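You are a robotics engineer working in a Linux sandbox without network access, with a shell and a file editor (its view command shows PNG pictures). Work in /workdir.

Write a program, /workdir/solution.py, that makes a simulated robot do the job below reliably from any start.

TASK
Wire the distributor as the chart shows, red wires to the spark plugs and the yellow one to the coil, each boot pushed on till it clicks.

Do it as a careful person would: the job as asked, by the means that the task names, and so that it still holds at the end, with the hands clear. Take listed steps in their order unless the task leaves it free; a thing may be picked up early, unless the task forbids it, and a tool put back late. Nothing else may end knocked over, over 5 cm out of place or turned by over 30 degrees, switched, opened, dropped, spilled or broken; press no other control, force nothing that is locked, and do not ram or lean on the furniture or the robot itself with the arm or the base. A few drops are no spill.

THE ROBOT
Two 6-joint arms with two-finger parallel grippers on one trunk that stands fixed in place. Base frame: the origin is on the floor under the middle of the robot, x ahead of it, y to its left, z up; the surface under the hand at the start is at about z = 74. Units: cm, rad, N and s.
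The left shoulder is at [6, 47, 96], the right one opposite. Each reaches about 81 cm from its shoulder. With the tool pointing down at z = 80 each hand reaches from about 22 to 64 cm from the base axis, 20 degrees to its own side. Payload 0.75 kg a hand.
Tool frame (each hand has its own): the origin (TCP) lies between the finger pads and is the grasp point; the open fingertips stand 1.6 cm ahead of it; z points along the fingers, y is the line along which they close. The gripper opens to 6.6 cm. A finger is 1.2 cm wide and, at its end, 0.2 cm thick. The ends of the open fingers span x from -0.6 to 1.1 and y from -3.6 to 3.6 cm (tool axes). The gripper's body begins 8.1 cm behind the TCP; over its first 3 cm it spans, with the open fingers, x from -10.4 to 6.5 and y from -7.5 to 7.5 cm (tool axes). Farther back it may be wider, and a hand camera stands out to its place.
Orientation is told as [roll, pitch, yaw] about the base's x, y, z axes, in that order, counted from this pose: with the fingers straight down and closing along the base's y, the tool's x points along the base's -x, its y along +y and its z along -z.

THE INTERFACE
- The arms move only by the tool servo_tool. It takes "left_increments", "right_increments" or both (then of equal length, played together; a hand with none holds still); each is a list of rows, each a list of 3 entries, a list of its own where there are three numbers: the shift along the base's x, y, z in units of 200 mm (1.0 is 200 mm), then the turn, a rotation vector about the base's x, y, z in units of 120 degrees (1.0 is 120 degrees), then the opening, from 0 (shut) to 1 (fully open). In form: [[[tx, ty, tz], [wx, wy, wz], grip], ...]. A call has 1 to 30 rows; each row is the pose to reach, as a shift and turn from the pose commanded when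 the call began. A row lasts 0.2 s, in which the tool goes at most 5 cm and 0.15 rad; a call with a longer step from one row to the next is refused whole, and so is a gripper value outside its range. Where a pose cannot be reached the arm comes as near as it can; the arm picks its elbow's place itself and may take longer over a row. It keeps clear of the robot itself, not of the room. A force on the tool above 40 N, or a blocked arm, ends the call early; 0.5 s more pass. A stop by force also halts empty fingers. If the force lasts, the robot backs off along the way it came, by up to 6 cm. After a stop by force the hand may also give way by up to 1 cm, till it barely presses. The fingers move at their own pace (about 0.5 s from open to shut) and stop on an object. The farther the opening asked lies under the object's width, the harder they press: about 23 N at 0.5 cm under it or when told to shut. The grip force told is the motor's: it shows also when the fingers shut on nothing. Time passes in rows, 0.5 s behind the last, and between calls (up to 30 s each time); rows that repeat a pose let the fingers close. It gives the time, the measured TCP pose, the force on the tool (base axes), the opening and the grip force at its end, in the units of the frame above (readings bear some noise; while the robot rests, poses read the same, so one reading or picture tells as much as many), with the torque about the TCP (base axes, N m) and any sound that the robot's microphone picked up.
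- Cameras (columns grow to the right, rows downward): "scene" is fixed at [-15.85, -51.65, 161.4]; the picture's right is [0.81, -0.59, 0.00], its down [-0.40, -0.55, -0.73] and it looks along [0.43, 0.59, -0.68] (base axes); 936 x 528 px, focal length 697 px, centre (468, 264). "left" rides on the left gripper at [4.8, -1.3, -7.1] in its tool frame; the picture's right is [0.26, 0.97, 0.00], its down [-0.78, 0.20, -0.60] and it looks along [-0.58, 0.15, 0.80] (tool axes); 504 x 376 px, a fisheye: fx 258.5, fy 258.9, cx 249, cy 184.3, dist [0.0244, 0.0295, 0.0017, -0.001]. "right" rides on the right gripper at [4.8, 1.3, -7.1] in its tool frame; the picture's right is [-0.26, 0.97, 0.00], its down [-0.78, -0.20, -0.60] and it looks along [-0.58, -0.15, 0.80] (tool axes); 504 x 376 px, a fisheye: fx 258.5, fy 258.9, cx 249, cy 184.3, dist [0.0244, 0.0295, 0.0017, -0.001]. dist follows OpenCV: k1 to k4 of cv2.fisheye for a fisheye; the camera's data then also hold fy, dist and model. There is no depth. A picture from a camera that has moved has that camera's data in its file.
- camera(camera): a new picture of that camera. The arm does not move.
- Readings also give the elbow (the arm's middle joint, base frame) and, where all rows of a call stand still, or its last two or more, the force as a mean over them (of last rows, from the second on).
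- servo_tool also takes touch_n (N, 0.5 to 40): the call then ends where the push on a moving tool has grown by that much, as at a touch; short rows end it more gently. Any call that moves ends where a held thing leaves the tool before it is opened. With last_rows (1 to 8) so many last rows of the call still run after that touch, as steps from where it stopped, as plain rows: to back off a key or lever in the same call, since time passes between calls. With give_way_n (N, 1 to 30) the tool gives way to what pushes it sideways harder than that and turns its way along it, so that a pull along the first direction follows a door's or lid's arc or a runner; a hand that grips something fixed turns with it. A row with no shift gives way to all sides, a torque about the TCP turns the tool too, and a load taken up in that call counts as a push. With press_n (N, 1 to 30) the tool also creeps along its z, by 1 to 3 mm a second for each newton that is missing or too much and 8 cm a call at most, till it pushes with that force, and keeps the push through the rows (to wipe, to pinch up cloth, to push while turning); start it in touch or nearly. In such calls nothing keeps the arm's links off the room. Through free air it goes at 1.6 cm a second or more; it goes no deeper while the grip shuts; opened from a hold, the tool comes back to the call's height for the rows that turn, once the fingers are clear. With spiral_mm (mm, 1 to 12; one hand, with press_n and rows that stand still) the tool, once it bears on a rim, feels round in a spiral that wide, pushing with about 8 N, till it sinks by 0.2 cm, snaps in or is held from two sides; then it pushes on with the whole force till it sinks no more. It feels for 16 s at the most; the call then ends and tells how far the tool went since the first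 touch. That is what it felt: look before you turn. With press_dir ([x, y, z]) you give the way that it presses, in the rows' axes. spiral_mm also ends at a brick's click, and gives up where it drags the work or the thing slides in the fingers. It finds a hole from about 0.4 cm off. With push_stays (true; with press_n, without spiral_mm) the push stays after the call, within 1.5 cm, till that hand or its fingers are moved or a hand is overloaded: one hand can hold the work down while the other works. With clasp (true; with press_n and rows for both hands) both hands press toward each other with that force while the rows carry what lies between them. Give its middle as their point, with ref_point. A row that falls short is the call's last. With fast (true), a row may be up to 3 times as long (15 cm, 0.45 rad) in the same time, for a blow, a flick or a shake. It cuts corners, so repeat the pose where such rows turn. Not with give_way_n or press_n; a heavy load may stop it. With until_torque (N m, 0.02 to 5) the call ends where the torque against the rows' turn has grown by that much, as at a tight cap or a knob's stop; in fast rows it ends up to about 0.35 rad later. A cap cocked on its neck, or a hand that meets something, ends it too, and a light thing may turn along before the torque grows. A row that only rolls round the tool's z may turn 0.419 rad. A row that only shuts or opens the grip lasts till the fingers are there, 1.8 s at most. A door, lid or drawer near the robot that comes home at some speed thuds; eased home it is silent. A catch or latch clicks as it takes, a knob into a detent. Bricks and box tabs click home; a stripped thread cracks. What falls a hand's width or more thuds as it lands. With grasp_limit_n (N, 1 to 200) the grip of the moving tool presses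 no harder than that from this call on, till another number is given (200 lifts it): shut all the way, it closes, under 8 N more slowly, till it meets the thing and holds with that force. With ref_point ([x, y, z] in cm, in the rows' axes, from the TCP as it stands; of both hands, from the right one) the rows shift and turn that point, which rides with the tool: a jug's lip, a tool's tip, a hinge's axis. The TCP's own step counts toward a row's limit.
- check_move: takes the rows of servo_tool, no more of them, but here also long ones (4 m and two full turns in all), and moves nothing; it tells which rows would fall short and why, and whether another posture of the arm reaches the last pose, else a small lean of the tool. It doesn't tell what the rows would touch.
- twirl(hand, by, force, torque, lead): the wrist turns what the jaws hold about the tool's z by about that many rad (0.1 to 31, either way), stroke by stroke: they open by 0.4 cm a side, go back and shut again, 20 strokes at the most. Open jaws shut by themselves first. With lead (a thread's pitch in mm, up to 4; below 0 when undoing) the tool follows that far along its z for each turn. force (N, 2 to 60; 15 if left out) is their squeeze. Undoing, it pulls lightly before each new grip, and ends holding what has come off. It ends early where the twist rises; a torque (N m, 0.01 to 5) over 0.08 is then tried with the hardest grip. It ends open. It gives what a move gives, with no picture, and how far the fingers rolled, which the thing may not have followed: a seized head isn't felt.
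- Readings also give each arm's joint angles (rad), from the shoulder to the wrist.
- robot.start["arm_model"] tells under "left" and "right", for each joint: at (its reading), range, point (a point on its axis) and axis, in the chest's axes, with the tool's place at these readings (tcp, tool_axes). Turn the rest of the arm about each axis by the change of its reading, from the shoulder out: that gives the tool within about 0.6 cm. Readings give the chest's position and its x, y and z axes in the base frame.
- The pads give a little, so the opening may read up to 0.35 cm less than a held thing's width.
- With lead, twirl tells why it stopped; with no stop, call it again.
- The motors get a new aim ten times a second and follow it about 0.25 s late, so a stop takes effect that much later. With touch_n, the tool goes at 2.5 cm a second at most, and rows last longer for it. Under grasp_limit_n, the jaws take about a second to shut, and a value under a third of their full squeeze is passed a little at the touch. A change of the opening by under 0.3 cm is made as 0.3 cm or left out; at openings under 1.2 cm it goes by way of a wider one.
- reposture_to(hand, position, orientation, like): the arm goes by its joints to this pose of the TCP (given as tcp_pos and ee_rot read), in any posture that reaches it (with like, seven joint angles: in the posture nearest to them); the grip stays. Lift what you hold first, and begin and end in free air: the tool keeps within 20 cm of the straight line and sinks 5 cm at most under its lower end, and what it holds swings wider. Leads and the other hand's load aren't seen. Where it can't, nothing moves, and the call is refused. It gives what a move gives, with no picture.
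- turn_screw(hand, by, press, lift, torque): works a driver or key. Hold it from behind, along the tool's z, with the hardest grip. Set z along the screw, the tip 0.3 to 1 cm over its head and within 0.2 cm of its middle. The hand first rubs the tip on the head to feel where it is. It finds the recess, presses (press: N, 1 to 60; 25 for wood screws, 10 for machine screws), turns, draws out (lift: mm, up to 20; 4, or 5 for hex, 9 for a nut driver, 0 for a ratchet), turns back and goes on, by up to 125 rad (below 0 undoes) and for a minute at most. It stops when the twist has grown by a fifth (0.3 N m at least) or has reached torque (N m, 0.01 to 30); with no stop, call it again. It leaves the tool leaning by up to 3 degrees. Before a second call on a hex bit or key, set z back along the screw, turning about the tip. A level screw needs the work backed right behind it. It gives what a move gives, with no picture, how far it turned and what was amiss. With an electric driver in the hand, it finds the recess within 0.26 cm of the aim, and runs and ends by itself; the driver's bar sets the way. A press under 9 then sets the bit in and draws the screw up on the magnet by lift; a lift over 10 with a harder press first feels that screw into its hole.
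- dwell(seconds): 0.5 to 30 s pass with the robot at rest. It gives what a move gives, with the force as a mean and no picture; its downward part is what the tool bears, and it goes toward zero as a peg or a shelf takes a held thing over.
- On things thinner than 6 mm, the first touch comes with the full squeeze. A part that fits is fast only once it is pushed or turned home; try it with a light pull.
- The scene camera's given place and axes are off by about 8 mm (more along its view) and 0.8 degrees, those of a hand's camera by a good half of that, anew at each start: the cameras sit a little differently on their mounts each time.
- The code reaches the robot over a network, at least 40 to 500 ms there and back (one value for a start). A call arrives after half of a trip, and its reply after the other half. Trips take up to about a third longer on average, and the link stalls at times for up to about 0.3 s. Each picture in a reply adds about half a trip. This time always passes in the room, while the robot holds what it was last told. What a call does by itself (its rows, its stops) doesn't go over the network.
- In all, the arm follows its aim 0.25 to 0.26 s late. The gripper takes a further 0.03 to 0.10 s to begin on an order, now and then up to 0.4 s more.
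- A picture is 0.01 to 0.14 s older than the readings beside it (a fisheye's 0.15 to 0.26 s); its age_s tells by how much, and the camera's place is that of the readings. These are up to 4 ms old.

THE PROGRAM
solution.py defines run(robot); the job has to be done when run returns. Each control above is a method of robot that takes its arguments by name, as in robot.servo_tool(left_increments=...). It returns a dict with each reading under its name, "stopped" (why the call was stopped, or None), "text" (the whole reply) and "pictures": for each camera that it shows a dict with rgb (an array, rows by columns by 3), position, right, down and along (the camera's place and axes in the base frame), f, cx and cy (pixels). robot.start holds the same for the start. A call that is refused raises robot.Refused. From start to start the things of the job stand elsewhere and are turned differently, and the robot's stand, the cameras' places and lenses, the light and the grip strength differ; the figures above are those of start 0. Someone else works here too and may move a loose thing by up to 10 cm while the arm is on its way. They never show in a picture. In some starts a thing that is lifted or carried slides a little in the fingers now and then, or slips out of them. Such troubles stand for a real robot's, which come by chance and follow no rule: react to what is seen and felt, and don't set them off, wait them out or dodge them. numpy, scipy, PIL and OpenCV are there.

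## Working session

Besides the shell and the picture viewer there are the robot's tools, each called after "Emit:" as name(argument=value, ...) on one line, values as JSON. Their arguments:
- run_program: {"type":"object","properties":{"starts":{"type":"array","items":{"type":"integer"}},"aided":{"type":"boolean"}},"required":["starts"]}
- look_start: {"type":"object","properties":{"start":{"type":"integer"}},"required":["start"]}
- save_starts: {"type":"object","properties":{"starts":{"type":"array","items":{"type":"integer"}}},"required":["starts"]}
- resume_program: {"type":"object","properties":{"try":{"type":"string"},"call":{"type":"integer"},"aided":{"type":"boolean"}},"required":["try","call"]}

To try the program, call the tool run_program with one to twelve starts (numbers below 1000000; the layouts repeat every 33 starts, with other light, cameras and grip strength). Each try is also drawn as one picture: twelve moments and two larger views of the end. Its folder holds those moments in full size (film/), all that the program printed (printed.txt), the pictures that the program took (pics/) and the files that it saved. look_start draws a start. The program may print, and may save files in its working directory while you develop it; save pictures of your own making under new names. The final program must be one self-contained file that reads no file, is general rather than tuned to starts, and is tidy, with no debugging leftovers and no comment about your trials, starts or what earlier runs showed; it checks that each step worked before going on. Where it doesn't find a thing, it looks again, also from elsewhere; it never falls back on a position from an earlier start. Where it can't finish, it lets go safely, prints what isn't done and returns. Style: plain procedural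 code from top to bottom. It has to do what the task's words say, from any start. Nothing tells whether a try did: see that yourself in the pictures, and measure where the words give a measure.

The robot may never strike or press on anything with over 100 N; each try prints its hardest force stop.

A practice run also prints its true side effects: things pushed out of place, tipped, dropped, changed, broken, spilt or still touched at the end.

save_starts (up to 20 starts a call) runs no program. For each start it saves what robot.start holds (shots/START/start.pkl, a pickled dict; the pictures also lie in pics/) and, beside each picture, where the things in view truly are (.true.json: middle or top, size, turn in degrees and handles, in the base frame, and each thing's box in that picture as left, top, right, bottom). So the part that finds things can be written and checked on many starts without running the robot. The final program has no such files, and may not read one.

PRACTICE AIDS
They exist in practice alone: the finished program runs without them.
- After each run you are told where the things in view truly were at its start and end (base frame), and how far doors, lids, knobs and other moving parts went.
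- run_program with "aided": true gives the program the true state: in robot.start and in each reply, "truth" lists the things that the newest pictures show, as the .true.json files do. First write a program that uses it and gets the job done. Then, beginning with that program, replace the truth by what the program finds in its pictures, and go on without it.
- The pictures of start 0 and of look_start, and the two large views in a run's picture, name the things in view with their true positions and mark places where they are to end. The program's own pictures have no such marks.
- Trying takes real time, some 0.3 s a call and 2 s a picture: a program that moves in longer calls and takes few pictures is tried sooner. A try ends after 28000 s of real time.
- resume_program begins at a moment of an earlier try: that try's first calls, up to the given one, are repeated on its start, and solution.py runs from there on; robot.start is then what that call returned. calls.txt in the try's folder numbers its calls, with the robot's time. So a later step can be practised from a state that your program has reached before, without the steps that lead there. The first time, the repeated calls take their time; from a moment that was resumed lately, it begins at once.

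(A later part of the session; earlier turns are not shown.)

View /workdir/tmp_f.png

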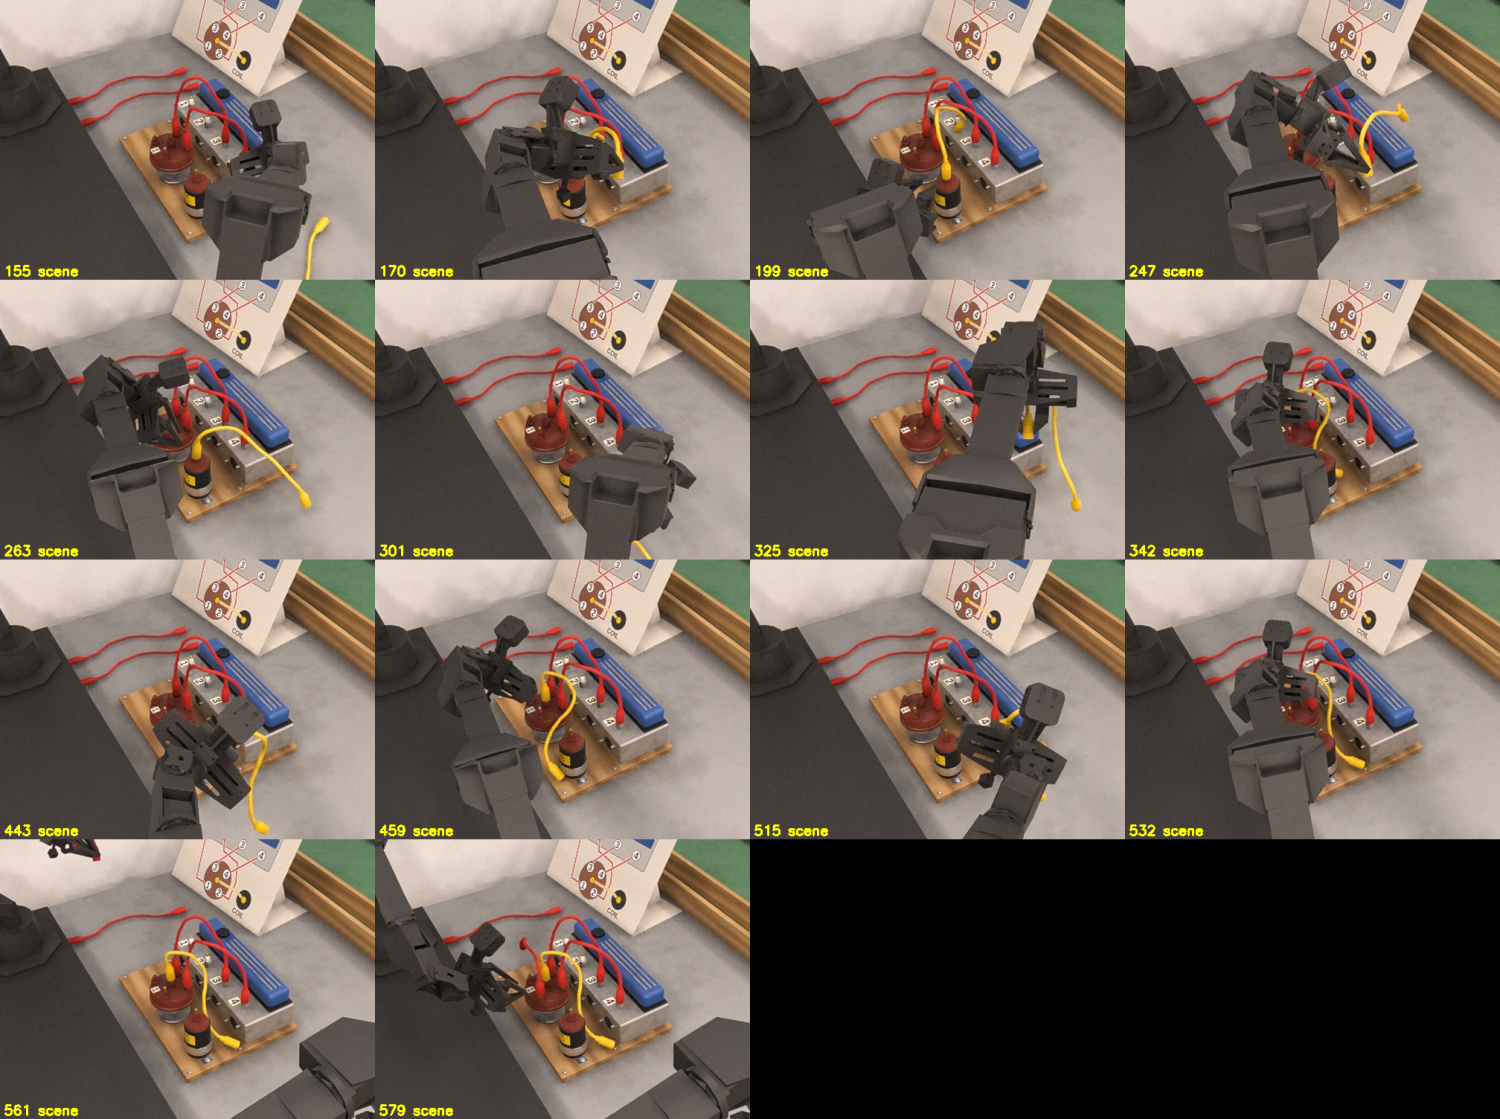

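```bash
cd /workdir && ls && wc -l src/*.py && cat build.py && cat src/p6.py
```

```text
build.py
dev
final_v5.py
final_v7.py
final_v8.py
mk.sh
mont.py
n.sh
nt.sh
pics
resume.json
rs.sh
runs
shots
show.py
solution.py
src
src_v1
src_v2
src_v3
src_v4
src_v5
src_v6
src_v7
src_v8
st.sh
start0
tmp_f.png
tmp_g.png
v
  236 src/p1.py
  347 src/p2.py
  228 src/p3.py
  165 src/p4.py
  178 src/p5.py
  320 src/p6.py
  213 src/p7.py
 1687 total
import sys,glob,re
# build.py dev [extra files] | final
mode=sys.argv[1]
src=''.join(open(f).read() for f in sorted(glob.glob('/workdir/src/p[0-9].py')))
if mode=='final':
    src=''.join(l for l in src.splitlines(True) if not l.rstrip().endswith('# dev'))
else:
    src+='\n'+open('/workdir/dev/hooks.py').read()+''.join(open(f).read() for f in sys.argv[2:])
open('/workdir/solution.py','w').write(src); compile(src,'solution.py','exec')


# ------------------------------------------------------------------- actions

def rest_pose(hand):
    return pose(tool_axes(0, 0.2), [33, 47 * SIDE[hand], 108])


def park(job, hand):
    if length(tool_pose(job, hand)[:3, 3] - rest_pose(hand)[:3, 3]) > 5:
        travel(job, hand, rest_pose(hand))


def make_room(job, hand):
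    park(job, "left" if hand == "right" else "right")


def look_at(job, hand, target, distance, heading, pitch):
    """Looks at a place from as near to the given direction as the arm allows."""
    turn, lean, farther = grid(np.arange(-1.5, 1.6, 0.25), np.arange(0, 1.2, 0.15), [-4, 0, 5, 10]).T
    tools = gazing(job, hand, target, distance + farther, heading + turn, lean)
    cost = strain(joints_for(job, hand, tools)) + 2 * np.abs(turn) + 3 * np.abs(lean - pitch) + 0.2 * np.abs(farther)
    cost += 5 * np.maximum(4 - clearance(job, tools, hand_balls(hand, FULL_WIDTH), solids(job) + cables(job)), 0)
    sights = target + np.linspace(0.1, 0.8, 8)[:, None] * (place(tools, job[hand]["mount"][None, :3, 3]) - target)
    cost += 2 * np.maximum(3 - prism_distance(sights - TABLE * UP, ROBOT_STAND), 0).max(-1)
    make_room(job, hand)
    if cost.min() < OUT_OF_QUESTION:
        travel(job, hand, tools[cost.argmin()])
    return look(job, hand)


def set_grip(job, hand, width):
    command(job, hand, [job[hand]["aim"]] * 2, width / FULL_WIDTH)


def holding(job, hand):
    return job[hand]["grip"] == 0 and 1.25 < job[hand]["width"] < 2.1


def let_go(job, hand):
    set_grip(job, hand, RELEASE_WIDTH)
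    slide(job, hand, backed(tool_pose(job, hand), STANDOFF), 0.6)


def free_boots(job, view, colour):
    """The boots in a view that are on no post, each as the list of what it may be."""
    eye = view["pose"][:3, 3]
    taken = np.array([post_pose(job, post)[:3, 3] + z * UP for post in job["seated"] for z in (1, 2.5, 4, 5.5)])
    taken = taken.reshape(-1, 3) - eye

    def free(boot):
        offset = boot["state"][:3] - eye
        in_line = length(np.cross(taken, unit(offset))) < 1.4
        as_far = np.abs(np.log(length(taken) / length(offset))) < (0.25 if boot["fit"] > 0.85 else 0.55)
        return not np.any(in_line & as_far)

    return [fits for fits in sightings(job, view, colour) if free(fits[0])]


def settled(fits, hanging):
    """Settles on what a blob is: whether it lies or hangs, and the side to which its cable will fall."""
    flat = min(fits, key=lambda s: laid_down(s)[1])
    lying, surprise = laid_down(flat)
    if surprise > 12 or (hanging and flat["state"][2] > TABLE + 2):
        return dict(max(fits, key=lambda s: s["fit"] + 0.3 * s["state"][5]), lies=False, bow=-UP)
    aside = np.cross(UP, lying["state"][3:])
    side = np.sign((trace_cable(lying, 12)[-1] - lying["state"][:3]) @ aside)
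    return dict(flat, lies=True, bow=side * aside - 0.32 * UP)


def see_again(job, hand, boot):
    """Looks at a boot anew; returns it (or None), and whether it is where it was."""
    view = look(job, hand)
    blobs = free_boots(job, view, boot["colour"])
    matches = [merged(s, boot) for fits in [*blobs, refits(view, boot)] for s in fits]
    if matches and min(surprise for _, surprise in matches) < 25:
        again, surprise = min(matches, key=lambda match: match[1] - 20 * match[0]["fit"])
        note("  again", again["state"], "surprise %.1f fit %.2f lying %.1f" % (surprise, again["fit"], laid_down(again)[1]), true_near(again["state"][:3]))  # dev
        if boot["lies"] == (laid_down(again)[1] < 12):
            return dict(again, bow=boot["bow"], lies=boot["lies"], fit=max(again["fit"], boot["fit"])), True
        return settled([again], False), False
    near = [fits for fits in blobs if length(fits[0]["state"][:3] - boot["state"][:3]) < 3.5]
    note("  moved?", [(s["state"], round(x)) for s, x in matches], true_near(boot["state"][:3]))  # dev
    if not near:
        return None, False
    again = settled(near[0], not boot["lies"])
    same = again["lies"] == boot["lies"] and again["state"][3:] @ boot["state"][3:] > 0.9
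    return dict(again, bow=boot["bow"]) if same else again, False


def boot_in_hand(job, hand, colour, held, known=True):
    """Measures how the boot sits between the fingers; returns that pose and how well it fits.

    A known pose is given up only for one that suits the picture clearly better.
    """
    view = look(job, hand)
    to_camera = invert(camera_mount(job, hand, job["values"]))
    tool = view["pose"] @ to_camera
    best = fit_boot(view, colour, to_camera @ held, 0.015, 0.04) if known else None
    grip, to_beat = shift((held @ [0, 0, GRIP_SPOT, 1])[:3]), max(best["fit"] + 0.2, 0.7) if best else 0.65 * known
    note("  still", best and round(best["fit"], 2))  # dev
    for pivot, slip in ((0, 0), (0.35, 0), (-0.35, 0), (0, 0.9), (0, -0.9), (0.7, 0), (-0.7, 0)):
        if best and best["fit"] > 0.78:
            break
        guess = grip @ nudge([0, pivot, 0, 0, 0, 0]) @ invert(grip) @ held @ shift(slip * UP)
        boot = fit_boot(view, colour, to_camera @ guess, 0.15, 0.4)
        score = boot["fit"] - 0.3 * length(boot["state"][3:] - (tool @ held)[:3, 2]) if boot else 0
        if score > to_beat:
            best, to_beat = boot, score + 0.05
    if best is None:
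        note("  held: not seen")  # dev
        return held, 0
    held = invert(tool) @ boot_pose(best["state"][:3], best["state"][3:], (tool @ held)[:3, 0])
    note("  held mouth", held[:3, 3], "axis", held[:3, 2], "fit %.2f w %.2f" % (best["fit"], job[hand]["width"]), "world", best["state"], true_near(best["state"][:3]))  # dev
    return held, best["fit"]


def grip_boot(job, hand, colour, held):
    """Shuts the fingers; returns the boot's pose in them if they hold its thick part, else None."""
    set_grip(job, hand, 0)
    if not holding(job, hand):
        return None
    held, fit = boot_in_hand(job, hand, colour, held, known=False)
    along = (0.2 - held[0, 3]) / held[0, 2]
    return held if fit > 0 and 0.5 < along < 2.7 and (held @ [0, 0, along, 1])[2] < 1.5 else None


def note_hang(job, boot, step):
    """Notes the direction in which a second end truly hangs from its post."""
    if step["other"] in job["seated"]:
        job["seated"][step["other"]] = heading_of(invert(post_pose(job, step["other"])) @ [*boot["state"][:3], 1])


def awkward(job, hand, held, planned, step):
    """Whether a boot has come to sit in the fingers so that it is much harder to seat than was planned."""
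    costs = [spin_costs(job, hand, T, step, job[hand]["joints"]).min() for T in (held, planned) if step["post"]]
    note("  grip costs", np.array(costs))  # dev
    return bool(costs) and costs[0] > costs[1] + 6


def pick(job, hand, boot, step):
    """Homes in on a boot and grips it; returns its pose in the hand, or None."""
    make_room(job, hand)
    spot, steady, closer = boot["state"][:3], False, 0
    for turn in range(14):
        if not steady or turn == 1:
            if closer:
                slide(job, hand, backed(tool_pose(job, hand), STANDOFF), 0.6)
            note_hang(job, boot, step)
            cost, before, after = plan_grasp(job, hand, boot, step)
            closer = 0
        goal = resting_pose(boot) @ invert(before)
        off = nudge_of(invert(tool_pose(job, hand)) @ goal)
        note("  off", off)  # dev
        if cost > OUT_OF_QUESTION:
            break
        if closer and length(off[:3]) < 0.15 and length(off[3:] / [0.35, 0.3, 0.15]) < 0.7 + 0.3 * closer:
            held = grip_boot(job, hand, boot["colour"], after)
            if held is None:
                break
            if turn > 8 or not awkward(job, hand, held, after, step):
                return held
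            squared = tool_pose(job, hand) @ held
            boot, steady = dict(boot, state=np.r_[middle_of(squared), squared[:3, 2]]), False
            set_grip(job, hand, READY_WIDTH)
            continue
        if turn and length(off[:3]) < 0.35 and length(off[3:5]) < 2.5 and off[5] < STANDOFF + 3:
            if not closer:
                set_grip(job, hand, READY_WIDTH)
            closer += 1
            arrived = slide(job, hand, goal, 0.5)
        else:
            closer, arrived = 0, travel(job, hand, backed(goal, STANDOFF))
        again, steady = see_again(job, hand, boot)
        if not closer and (again is None or misgivings(job, again, step) > 50):
            job["shunned"].append(spot)
            break
        if not arrived:
            break
        boot, steady = again or boot, steady or again is None
    job["failed"].append(goal)
    if closer:
        let_go(job, hand)
    return None


def pull_off(job, hand, step, before, after):
    """Grips the boot on a step's post and pulls it off; returns its pose in the hand, or None."""
    def grasp(distance):
        return backed(post_pose(job, post) @ pose(about(2, job["seated"][post]), 0 * UP) @ invert(before), distance)

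    post = step["post"]
    make_room(job, hand)
    job["failed"].append(grasp(0))
    if not travel(job, hand, grasp(STANDOFF)):
        return None
    set_grip(job, hand, READY_WIDTH)
    arrived = all(look(job, hand) and slide(job, hand, grasp(distance), 0.5) for distance in (STANDOFF, 3, 0, 0))
    held = grip_boot(job, hand, step["colour"], after) if arrived else None
    if held is not None:
        slide(job, hand, shift(5 * UP) @ tool_pose(job, hand), 0.3)
        if job["pops"]:
            job["pops"] -= 1
            del job["seated"][post]
            held = boot_in_hand(job, hand, step["colour"], held, known=False)[0]
            if holding(job, hand):
                return held
    let_go(job, hand)
    return None


def pull_clear(job, hand):
    """Lays a boot that was just gripped down again, a little farther from the engine."""
    here = tool_pose(job, hand)
    out = 4 * np.sign(here[1, 3] - job["values"][1])
    for y, z in ((0.3 * out, 1.5), (out, 1.5), (out, 0.1)):
        slide(job, hand, shift([0, y, z]) @ here, 0.5)


def put_down(job, hand, held):
    """Lifts a wire by the boot that is held, and draws it out on the table beside the engine."""
    held = boot_pose(middle_of(held), held[:3, 2], UP)
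    x, y, spin = grid([-4, 2, 8, 14], SIDE[hand] * np.array([26, 31]), SPINS[::2]).T
    low = engine_pose(job["values"]) @ pose(about(2, spin) @ about(1, 1.4), np.c_[x, y, np.full(len(x), 1.8)])
    tools = np.stack([shift(12 * level(spin) + 20 * UP) @ low, low]) @ invert(held)
    cost = strain(joints_for(job, hand, tools)).sum(0) + 3 * snag(job, low) - 6 * np.cos(spin) + 0.1 * x
    cost += 3 * np.maximum(1 - clearance(job, tools, hand_balls(hand, RELEASE_WIDTH), solids(job)), 0).sum(0)
    k = cost.argmin(); note("  put down", x[k], y[k], np.degrees(spin[k]), "cost %.1f" % cost[k])  # dev
    for goal in (shift(14 * UP) @ tool_pose(job, hand), *tools[:, cost.argmin()]):
        if holding(job, hand):
            travel(job, hand, goal, held)


def push_home(job, hand):
    """Pushes straight down in steps of some newtons, and eases off; returns whether it clicked."""
    arm = job[hand]
    here = tool_pose(job, hand)[:3, 3]  # dev
    step = -3 * levers(arm, arm["joints"], 0) / STIFFNESS
    for _ in range(10):
        reply = command(job, hand, [arm["aim"] + step])
        clicked = "snap" in reply["text"] or "click" in reply["text"]
        note("   push", tool_pose(job, hand)[:3, 3] - here, reply[hand + "_contact_force"], true_near(here))  # dev
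        if clicked or not reply["played"] or reply[hand + "_contact_force"][2] > 31:
            break
    command(job, hand, np.linspace(arm["aim"], arm["joints"] - slack(arm, arm["joints"]).mean(0), 5)[1:])
    return clicked


def stand_upright(job, hand, held, step, spin):
    """Raises a first end beside the engine, and leans it to the side to which its cable is to swing."""
    x, y, z, lean = grid([0, 6, -5], SIDE[hand] * np.array([30, 36, 23, 16]), [16, 22, 12], [0.55, 0.3]).T
    boots = raised(job, step["post"], spin, np.c_[x, y, z], lean)
    tools = boots @ invert(held)
    cost = strain(joints_for(job, hand, tools)) + snag(job, boots) - 10 * lean
    cost += 0.05 * np.abs(x) + 0.3 * np.abs(np.abs(y) - 32) + 0.1 * np.abs(z - 16)
    cost += 3 * np.maximum(3 - clearance(job, tools, hand_balls(hand, HOLD_WIDTH), solids(job) + cables(job)), 0)
    k = cost.argmin(); note("  upright", x[k], y[k], z[k], lean[k], "cost %.1f snag %.1f" % (cost[k], snag(job, boots)[k]))  # dev
    if travel(job, hand, tools[cost.argmin()], held):
        listen(job, job["robot"].dwell(seconds=1.5))


def seat(job, hand, held, step):
    """Carries a held boot to its post and pushes it on; returns whether it clicked."""
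    post, anchored, origin = step["post"], step["other"] in job["seated"], job[hand]["joints"]
    planned, spin, pushes, height, bias = None, None, 0, np.inf, np.zeros(3)

    def over(height):
        return post_pose(job, post) @ pose(about(2, spin), bias + height * UP) @ invert(held)

    def on_post(held):
        return shift(-bias) @ invert(post_pose(job, post)) @ tool_pose(job, hand) @ held

    for _ in range(24):
        if planned is None or (height > 2.1 and length(nudge_of(invert(planned) @ held) * [3, 3, 0, 1, 1, 1]) > 0.7):
            cost = spin_costs(job, hand, held, step, origin)
            note("  seat", post, "spin %.0f cost %.1f" % (np.degrees(SPINS[cost.argmin()]), cost.min()))  # dev
            if cost.min() > OUT_OF_QUESTION:
                return False
            if spin is None and not anchored:
                stand_upright(job, hand, held, step, SPINS[cost.argmin()])
                look(job, "scene")  # dev
            spin, planned, height = SPINS[cost.argmin()], held, 4.2
            if holding(job, hand) and not travel(job, hand, over(height), held, step["other"]):
                if length(tool_pose(job, hand)[:3, 3] - over(height)[:3, 3]) > 3:
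                    return False
        if not holding(job, hand) or job["pops"]:
            return False
        seen, fit = boot_in_hand(job, hand, step["colour"], held)
        if fit > 0.5:
            held = seen
        boot = on_post(held)
        aside, height, lean = length(boot[:2, 3]), boot[2, 3], length(boot[:2, 2])
        note("  over", boot[:3, 3], "lean", boot[:2, 2])  # dev
        if aside > 4:
            planned = None
            continue
        if height < 1.7 and aside < 0.25 and lean < 0.25:
            slide(job, hand, over(0.4), 0.3)
            if push_home(job, hand):
                job["seated"][post] = spin
                boot_in_hand(job, hand, step["colour"], held)  # dev
                return True
            pushes, planned = pushes + 1, None
            seen, fit = boot_in_hand(job, hand, step["colour"], held)
            mouth = on_post(seen)[:3, 3]
            if fit > 0.6 and mouth[2] < 1.1 and length(mouth[:2]) < 0.5:
                bias = bias + 0.7 * mouth * [1, 1, 0]
            note("  stuck", mouth, "bias", bias)  # dev
            goal = shift(3.2 * UP) @ tool_pose(job, hand)
        elif height < 2.0:
            goal = shift((2.6 - height) * UP) @ tool_pose(job, hand)
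        elif aside > 0.7 or lean > 0.17:
            goal = over(3.4)
        else:
            goal = over(1.2 if height < 3 and aside < 0.2 else 2.5)
        height += goal[2, 3] - tool_pose(job, hand)[2, 3]
        slide(job, hand, goal, 0.4)
        if pushes == 3:
            break
    return False
```

```bash
cd /workdir && cat src/p7.py
```

```text
# ----------------------------------------------------------------------- job

MOST_TRIES = 18
CALIBRATION_VIEWS = np.radians([(-15, 52, -30), (-90, 58, 90), (-45, 45, 120), (-90, 45, -60), (-120, 45, 120)])


def on_engine(job, x, y, z):
    return (engine_pose(job["values"]) @ [x, y, z, 1])[:3]


def find_engine(job):
    """Looks with the scene camera, then with the hands from high up, till the engine is found."""
    for camera, y in (("scene", 0), ("left", 12), ("right", 0), ("left", 0), ("right", 12)):
        if camera in HANDS:
            lookout = gazing(job, camera, np.array([42, y, 80]), 38, -0.5 * SIDE[camera], 0.3)
            follow(job, camera, inverse(job[camera], lookout))
        view = view_of(job, camera, job["robot"].camera(camera=camera)["pictures"][camera])
        search_engine(job, view)
        found = calibrate(job, view)
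        note("engine", camera, found, job["values"][:4]); record(job, dict(view, pose=camera_pose(job, view, job["values"])))  # dev
        if camera in HANDS:
            follow(job, camera, inverse(job[camera], rest_pose(camera)))
        if found:
            return True
    return False


def calibrate_arm(job, hand):
    make_room(job, hand)
    for angles in CALIBRATION_VIEWS * [SIDE[hand], 1, SIDE[hand]]:
        T = gazing(job, hand, on_engine(job, 5, 0, 8), 26, *angles)
        gap = clearance(job, T, hand_balls(hand, FULL_WIDTH), solids(job))
        if joint_room(joints_for(job, hand, T)) > 0 and gap > 2.5:
            travel(job, hand, T)
            look(job, hand)


def lookouts(job, step):
    """Places to look for a boot, the likeliest first, each with a heading and a pitch for the camera.

    They change from search to search, since the fingers hide a part of each view.
    """
    places = [(np.r_[point[:2], TABLE + 5], 0, 0.15) for point in job["lost"]]
    if step["other"] in job["seated"]:
        for turn in job["seated"][step["other"]] + np.array([0, 0.6, -0.6, 1.2, -1.2, 2, -2, 3]):
            x, y, _ = POSTS[step["other"]] + HANG * level(turn)
            places.append((on_engine(job, x, y, 6), turn + np.pi, 0.55))
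    else:
        for side, (x, y) in product(SIDE[step["side"]] * np.array([1, -1]), [(4, 21), (2, 35), (-6, 27)]):
            places.append((on_engine(job, x, side * y, 0), -side * np.pi / 2, 0.15))
    places += [(on_engine(job, x, 0, 6), 0, 0.15) for x in (-8, 8, 24)]
    aside = 5 * min(job["searches"], 1) * level(2.4 * job["searches"])
    return [(target + aside, heading + 0.1 * aside[1], pitch) for target, heading, pitch in places]


def choose_boot(job, steps):
    """Looks round for the boot to take next; returns the hand, the boot and the step for it, or None."""
    second = steps[0]["other"] in job["seated"]
    best, lowest = None, 25 if second else 70
    steps = steps if second else [*steps, dict(steps[0], post=None)]
    for tried, (target, heading, pitch) in enumerate(lookouts(job, steps[0])):
        looker = "left" if target[1] > 3 else "right"
        for fits in free_boots(job, look_at(job, looker, target, 32, heading, pitch), steps[0]["colour"]):
            boot, supposed = settled(fits, second), dict(job, seated=dict(job["seated"]))
            doubt = misgivings(job, boot, steps[0])
            note("  option", boot["state"], "doubt %.1f" % doubt, "fit %.2f" % boot["fit"], "bow", boot["bow"], true_near(boot["state"][:3]))  # dev
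            note_hang(supposed, boot, steps[0])
            if doubt < 10:
                note_hang(job, boot, steps[0])
            for hand, step in product(hands_for(boot["state"]), steps):
                if doubt < lowest:
                    cost = plan_grasp(supposed, hand, boot, step)[0] + 2 * (hand != looker)
                    if cost < min(lowest - doubt, OUT_OF_QUESTION):
                        best, lowest = (hand, boot, step), cost + doubt
        if lowest < GOOD_ENOUGH + 14 * tried and best:
            break
    return best


def put_on(job, hand, held, step):
    """Seats a held boot, or else takes it back to where it hung or lay; then lets go."""
    origin = tool_pose(job, hand)
    seated = seat(job, hand, held, step)
    if not seated and holding(job, hand):
        job["failed"].append(origin)
        if origin[2, 3] < TABLE + 2.5 or (step["other"] in job["seated"] and not job["pops"]):
            travel(job, hand, shift(0.6 * UP) @ origin, held, step["other"])
        else:
            put_down(job, hand, held)
    job["lost"] = [] if holding(job, hand) else [tool_pose(job, hand)[:3, 3]]
    let_go(job, hand)
    note("=== result", step["post"], seated, "lost" * len(job["lost"]))  # dev
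    look(job, "scene")  # dev


def fit_end(job, steps):
    """One attempt to find, pick and seat a boot; returns whether a boot was found."""
    note("=== step", [step["post"] for step in steps], "call", CALLS[0])  # dev
    choice = choose_boot(job, steps)
    if choice is None:
        return False
    hand, boot, step = choice
    held = pick(job, hand, boot, step)
    if held is not None and step["post"]:
        put_on(job, hand, held, step)
    elif held is not None:
        if boot["lies"]:
            pull_clear(job, hand)
        else:
            put_down(job, hand, held)
        let_go(job, hand)
        note("=== result", "aside" if boot["lies"] else "down", "True")  # dev
        look(job, "scene")  # dev
    return True


def rehang(job, step):
    """Takes a wire's first end off again and seats it turned, so that its second end hangs within reach."""
    post, hangs = step["other"], job["seated"][step["other"]]
    note("=== step rehang", [post], "call", CALLS[0])  # dev
    bare = dict(job, seated={name: spin for name, spin in job["seated"].items() if name != post})
    step = dict(step, post=post, other=step["post"])
    step["hang"] = hang_costs(bare, step) + 6 * np.maximum(1 - np.abs(wrap(SPINS - hangs)) / 0.6, 0)
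    boot = {"state": np.r_[middle_of(post_pose(job, post)), UP], "lies": False, "bow": level(hangs + job["values"][3])}
    plans = {hand: plan_grasp(bare, hand, boot, step) for hand in hands_for(boot["state"])}
    hand = min(plans, key=lambda hand: plans[hand][0] + 8 * (hand != step["side"]))
    note("  plan", hand, "cost %.1f" % plans[hand][0])  # dev
    held = pull_off(job, hand, step, *plans[hand][1:]) if plans[hand][0] < OUT_OF_QUESTION else None
    if held is not None:
        job["failed"], job["shunned"] = [], []
        put_on(job, hand, held, step)


def boot_shows(job, view, post, colour):
    """The share of a seated boot's silhouette that has its colour, or None if it is out of sight."""
    eye = invert(post_pose(job, post)) @ view["pose"]
    points = grid([-0.55, 0, 0.55], [0.6, 1.2, 1.8, 2.4]) @ [unit(np.cross(UP, eye[:3, 3])), UP]
    pixels, offsets = project(view, place(invert(eye), points)), points - eye[:3, 3]
    own, other = (sample(coverage(view, c), pixels) for c in (colour, "yellow" if colour == "red" else "red"))
    clear = cast(ENGINE, eye[:3, 3] + POSTS[post], unit(offsets))[0] > length(offsets) - 1
    clear &= inside(view, pixels, 8) & ((other < 0.8) | (own > 0.8))
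    return np.mean(own[clear] > (0.8 if colour == "red" else 0.4)) if view["tracked"] and clear.sum() > 5 else None


def check_boots(job):
    """Looks at the engine from both sides, and forgets the boots that are off their posts."""
    views = [look_at(job, hand, on_engine(job, 5, 0, 13), 26, -0.8 * SIDE[hand], 0.75) for hand in HANDS]
    shares = {}
    for colour, *ends, _ in WIRES:
        for post in set(ends) & set(job["seated"]):
            seen = [boot_shows(job, view, post, colour) for view in views]
            shares[post] = min([share for share in seen if share is not None], default=0.85)
    note("=== check", job["pops"], {k: round(float(v), 2) for k, v in shares.items()})  # dev
    for rank, post in enumerate(sorted(shares, key=shares.get)):
        if shares[post] < (0.9 if rank < job["pops"] else 0.2):
            del job["seated"][post]
    job["pops"] = 0


def next_steps(job, wire):
    """The ways to go on with a wire: its second end, or either end first."""
    colour, tower, end, side = wire
    steps = [{"colour": colour, "post": post, "other": other, "side": side}
             for post, other in ((tower, end), (end, tower)) if post not in job["seated"]]
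    if len(steps) == 1:
        return steps
    hangs = np.array([hang_costs(job, step) for step in steps])
    return [dict(step, hang=hang) for step, hang in zip(steps, hangs - hangs.min())]


def wire_up(job):
    """Fits one end after the other, always finishing a wire before beginning the next."""
    tries, stage = dict.fromkeys(WIRES, 0), None
    while True:
        wires = [wire for wire in WIRES if ends_on(job, wire) < 2 and tries[wire] < MOST_TRIES]
        if not wires:
            return
        wire = max(wires, key=lambda wire: ends_on(job, wire))
        if stage != (wire, set(job["seated"])):
            stage, steps = (wire, set(job["seated"])), next_steps(job, wire)
            job.update(failed=[], shunned=[], lost=[], searches=0)
        found = fit_end(job, steps)
        job["searches"] += 1
        tries[wire] += 1 if found else 3
        if job["pops"] or len(job["seated"]) == len(POSTS) or (not found and ends_on(job, wire)):
            check_boots(job)
        stuck = stage == (wire, set(job["seated"])) and (not found or len(job["failed"]) > 2)
        if stuck and ends_on(job, wire) and tries[wire] < MOST_TRIES:
            rehang(job, steps[0])


def run(robot):
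    job = new_job(robot)
    try:
        for hand in HANDS:
            follow(job, hand, inverse(job[hand], rest_pose(hand)), 1.0)
        if find_engine(job):
            for hand in HANDS:
                calibrate_arm(job, hand)
            wire_up(job)
            for hand in HANDS:
                park(job, hand)
        else:
            print("The engine was not found.")
    except robot.Refused as refusal:
        print("A move was refused:", refusal)
        for hand in HANDS:
            set_grip(job, hand, FULL_WIDTH)
    for post in POSTS:
        if post not in job["seated"]:
            print("Not done: no boot on the", post)
```

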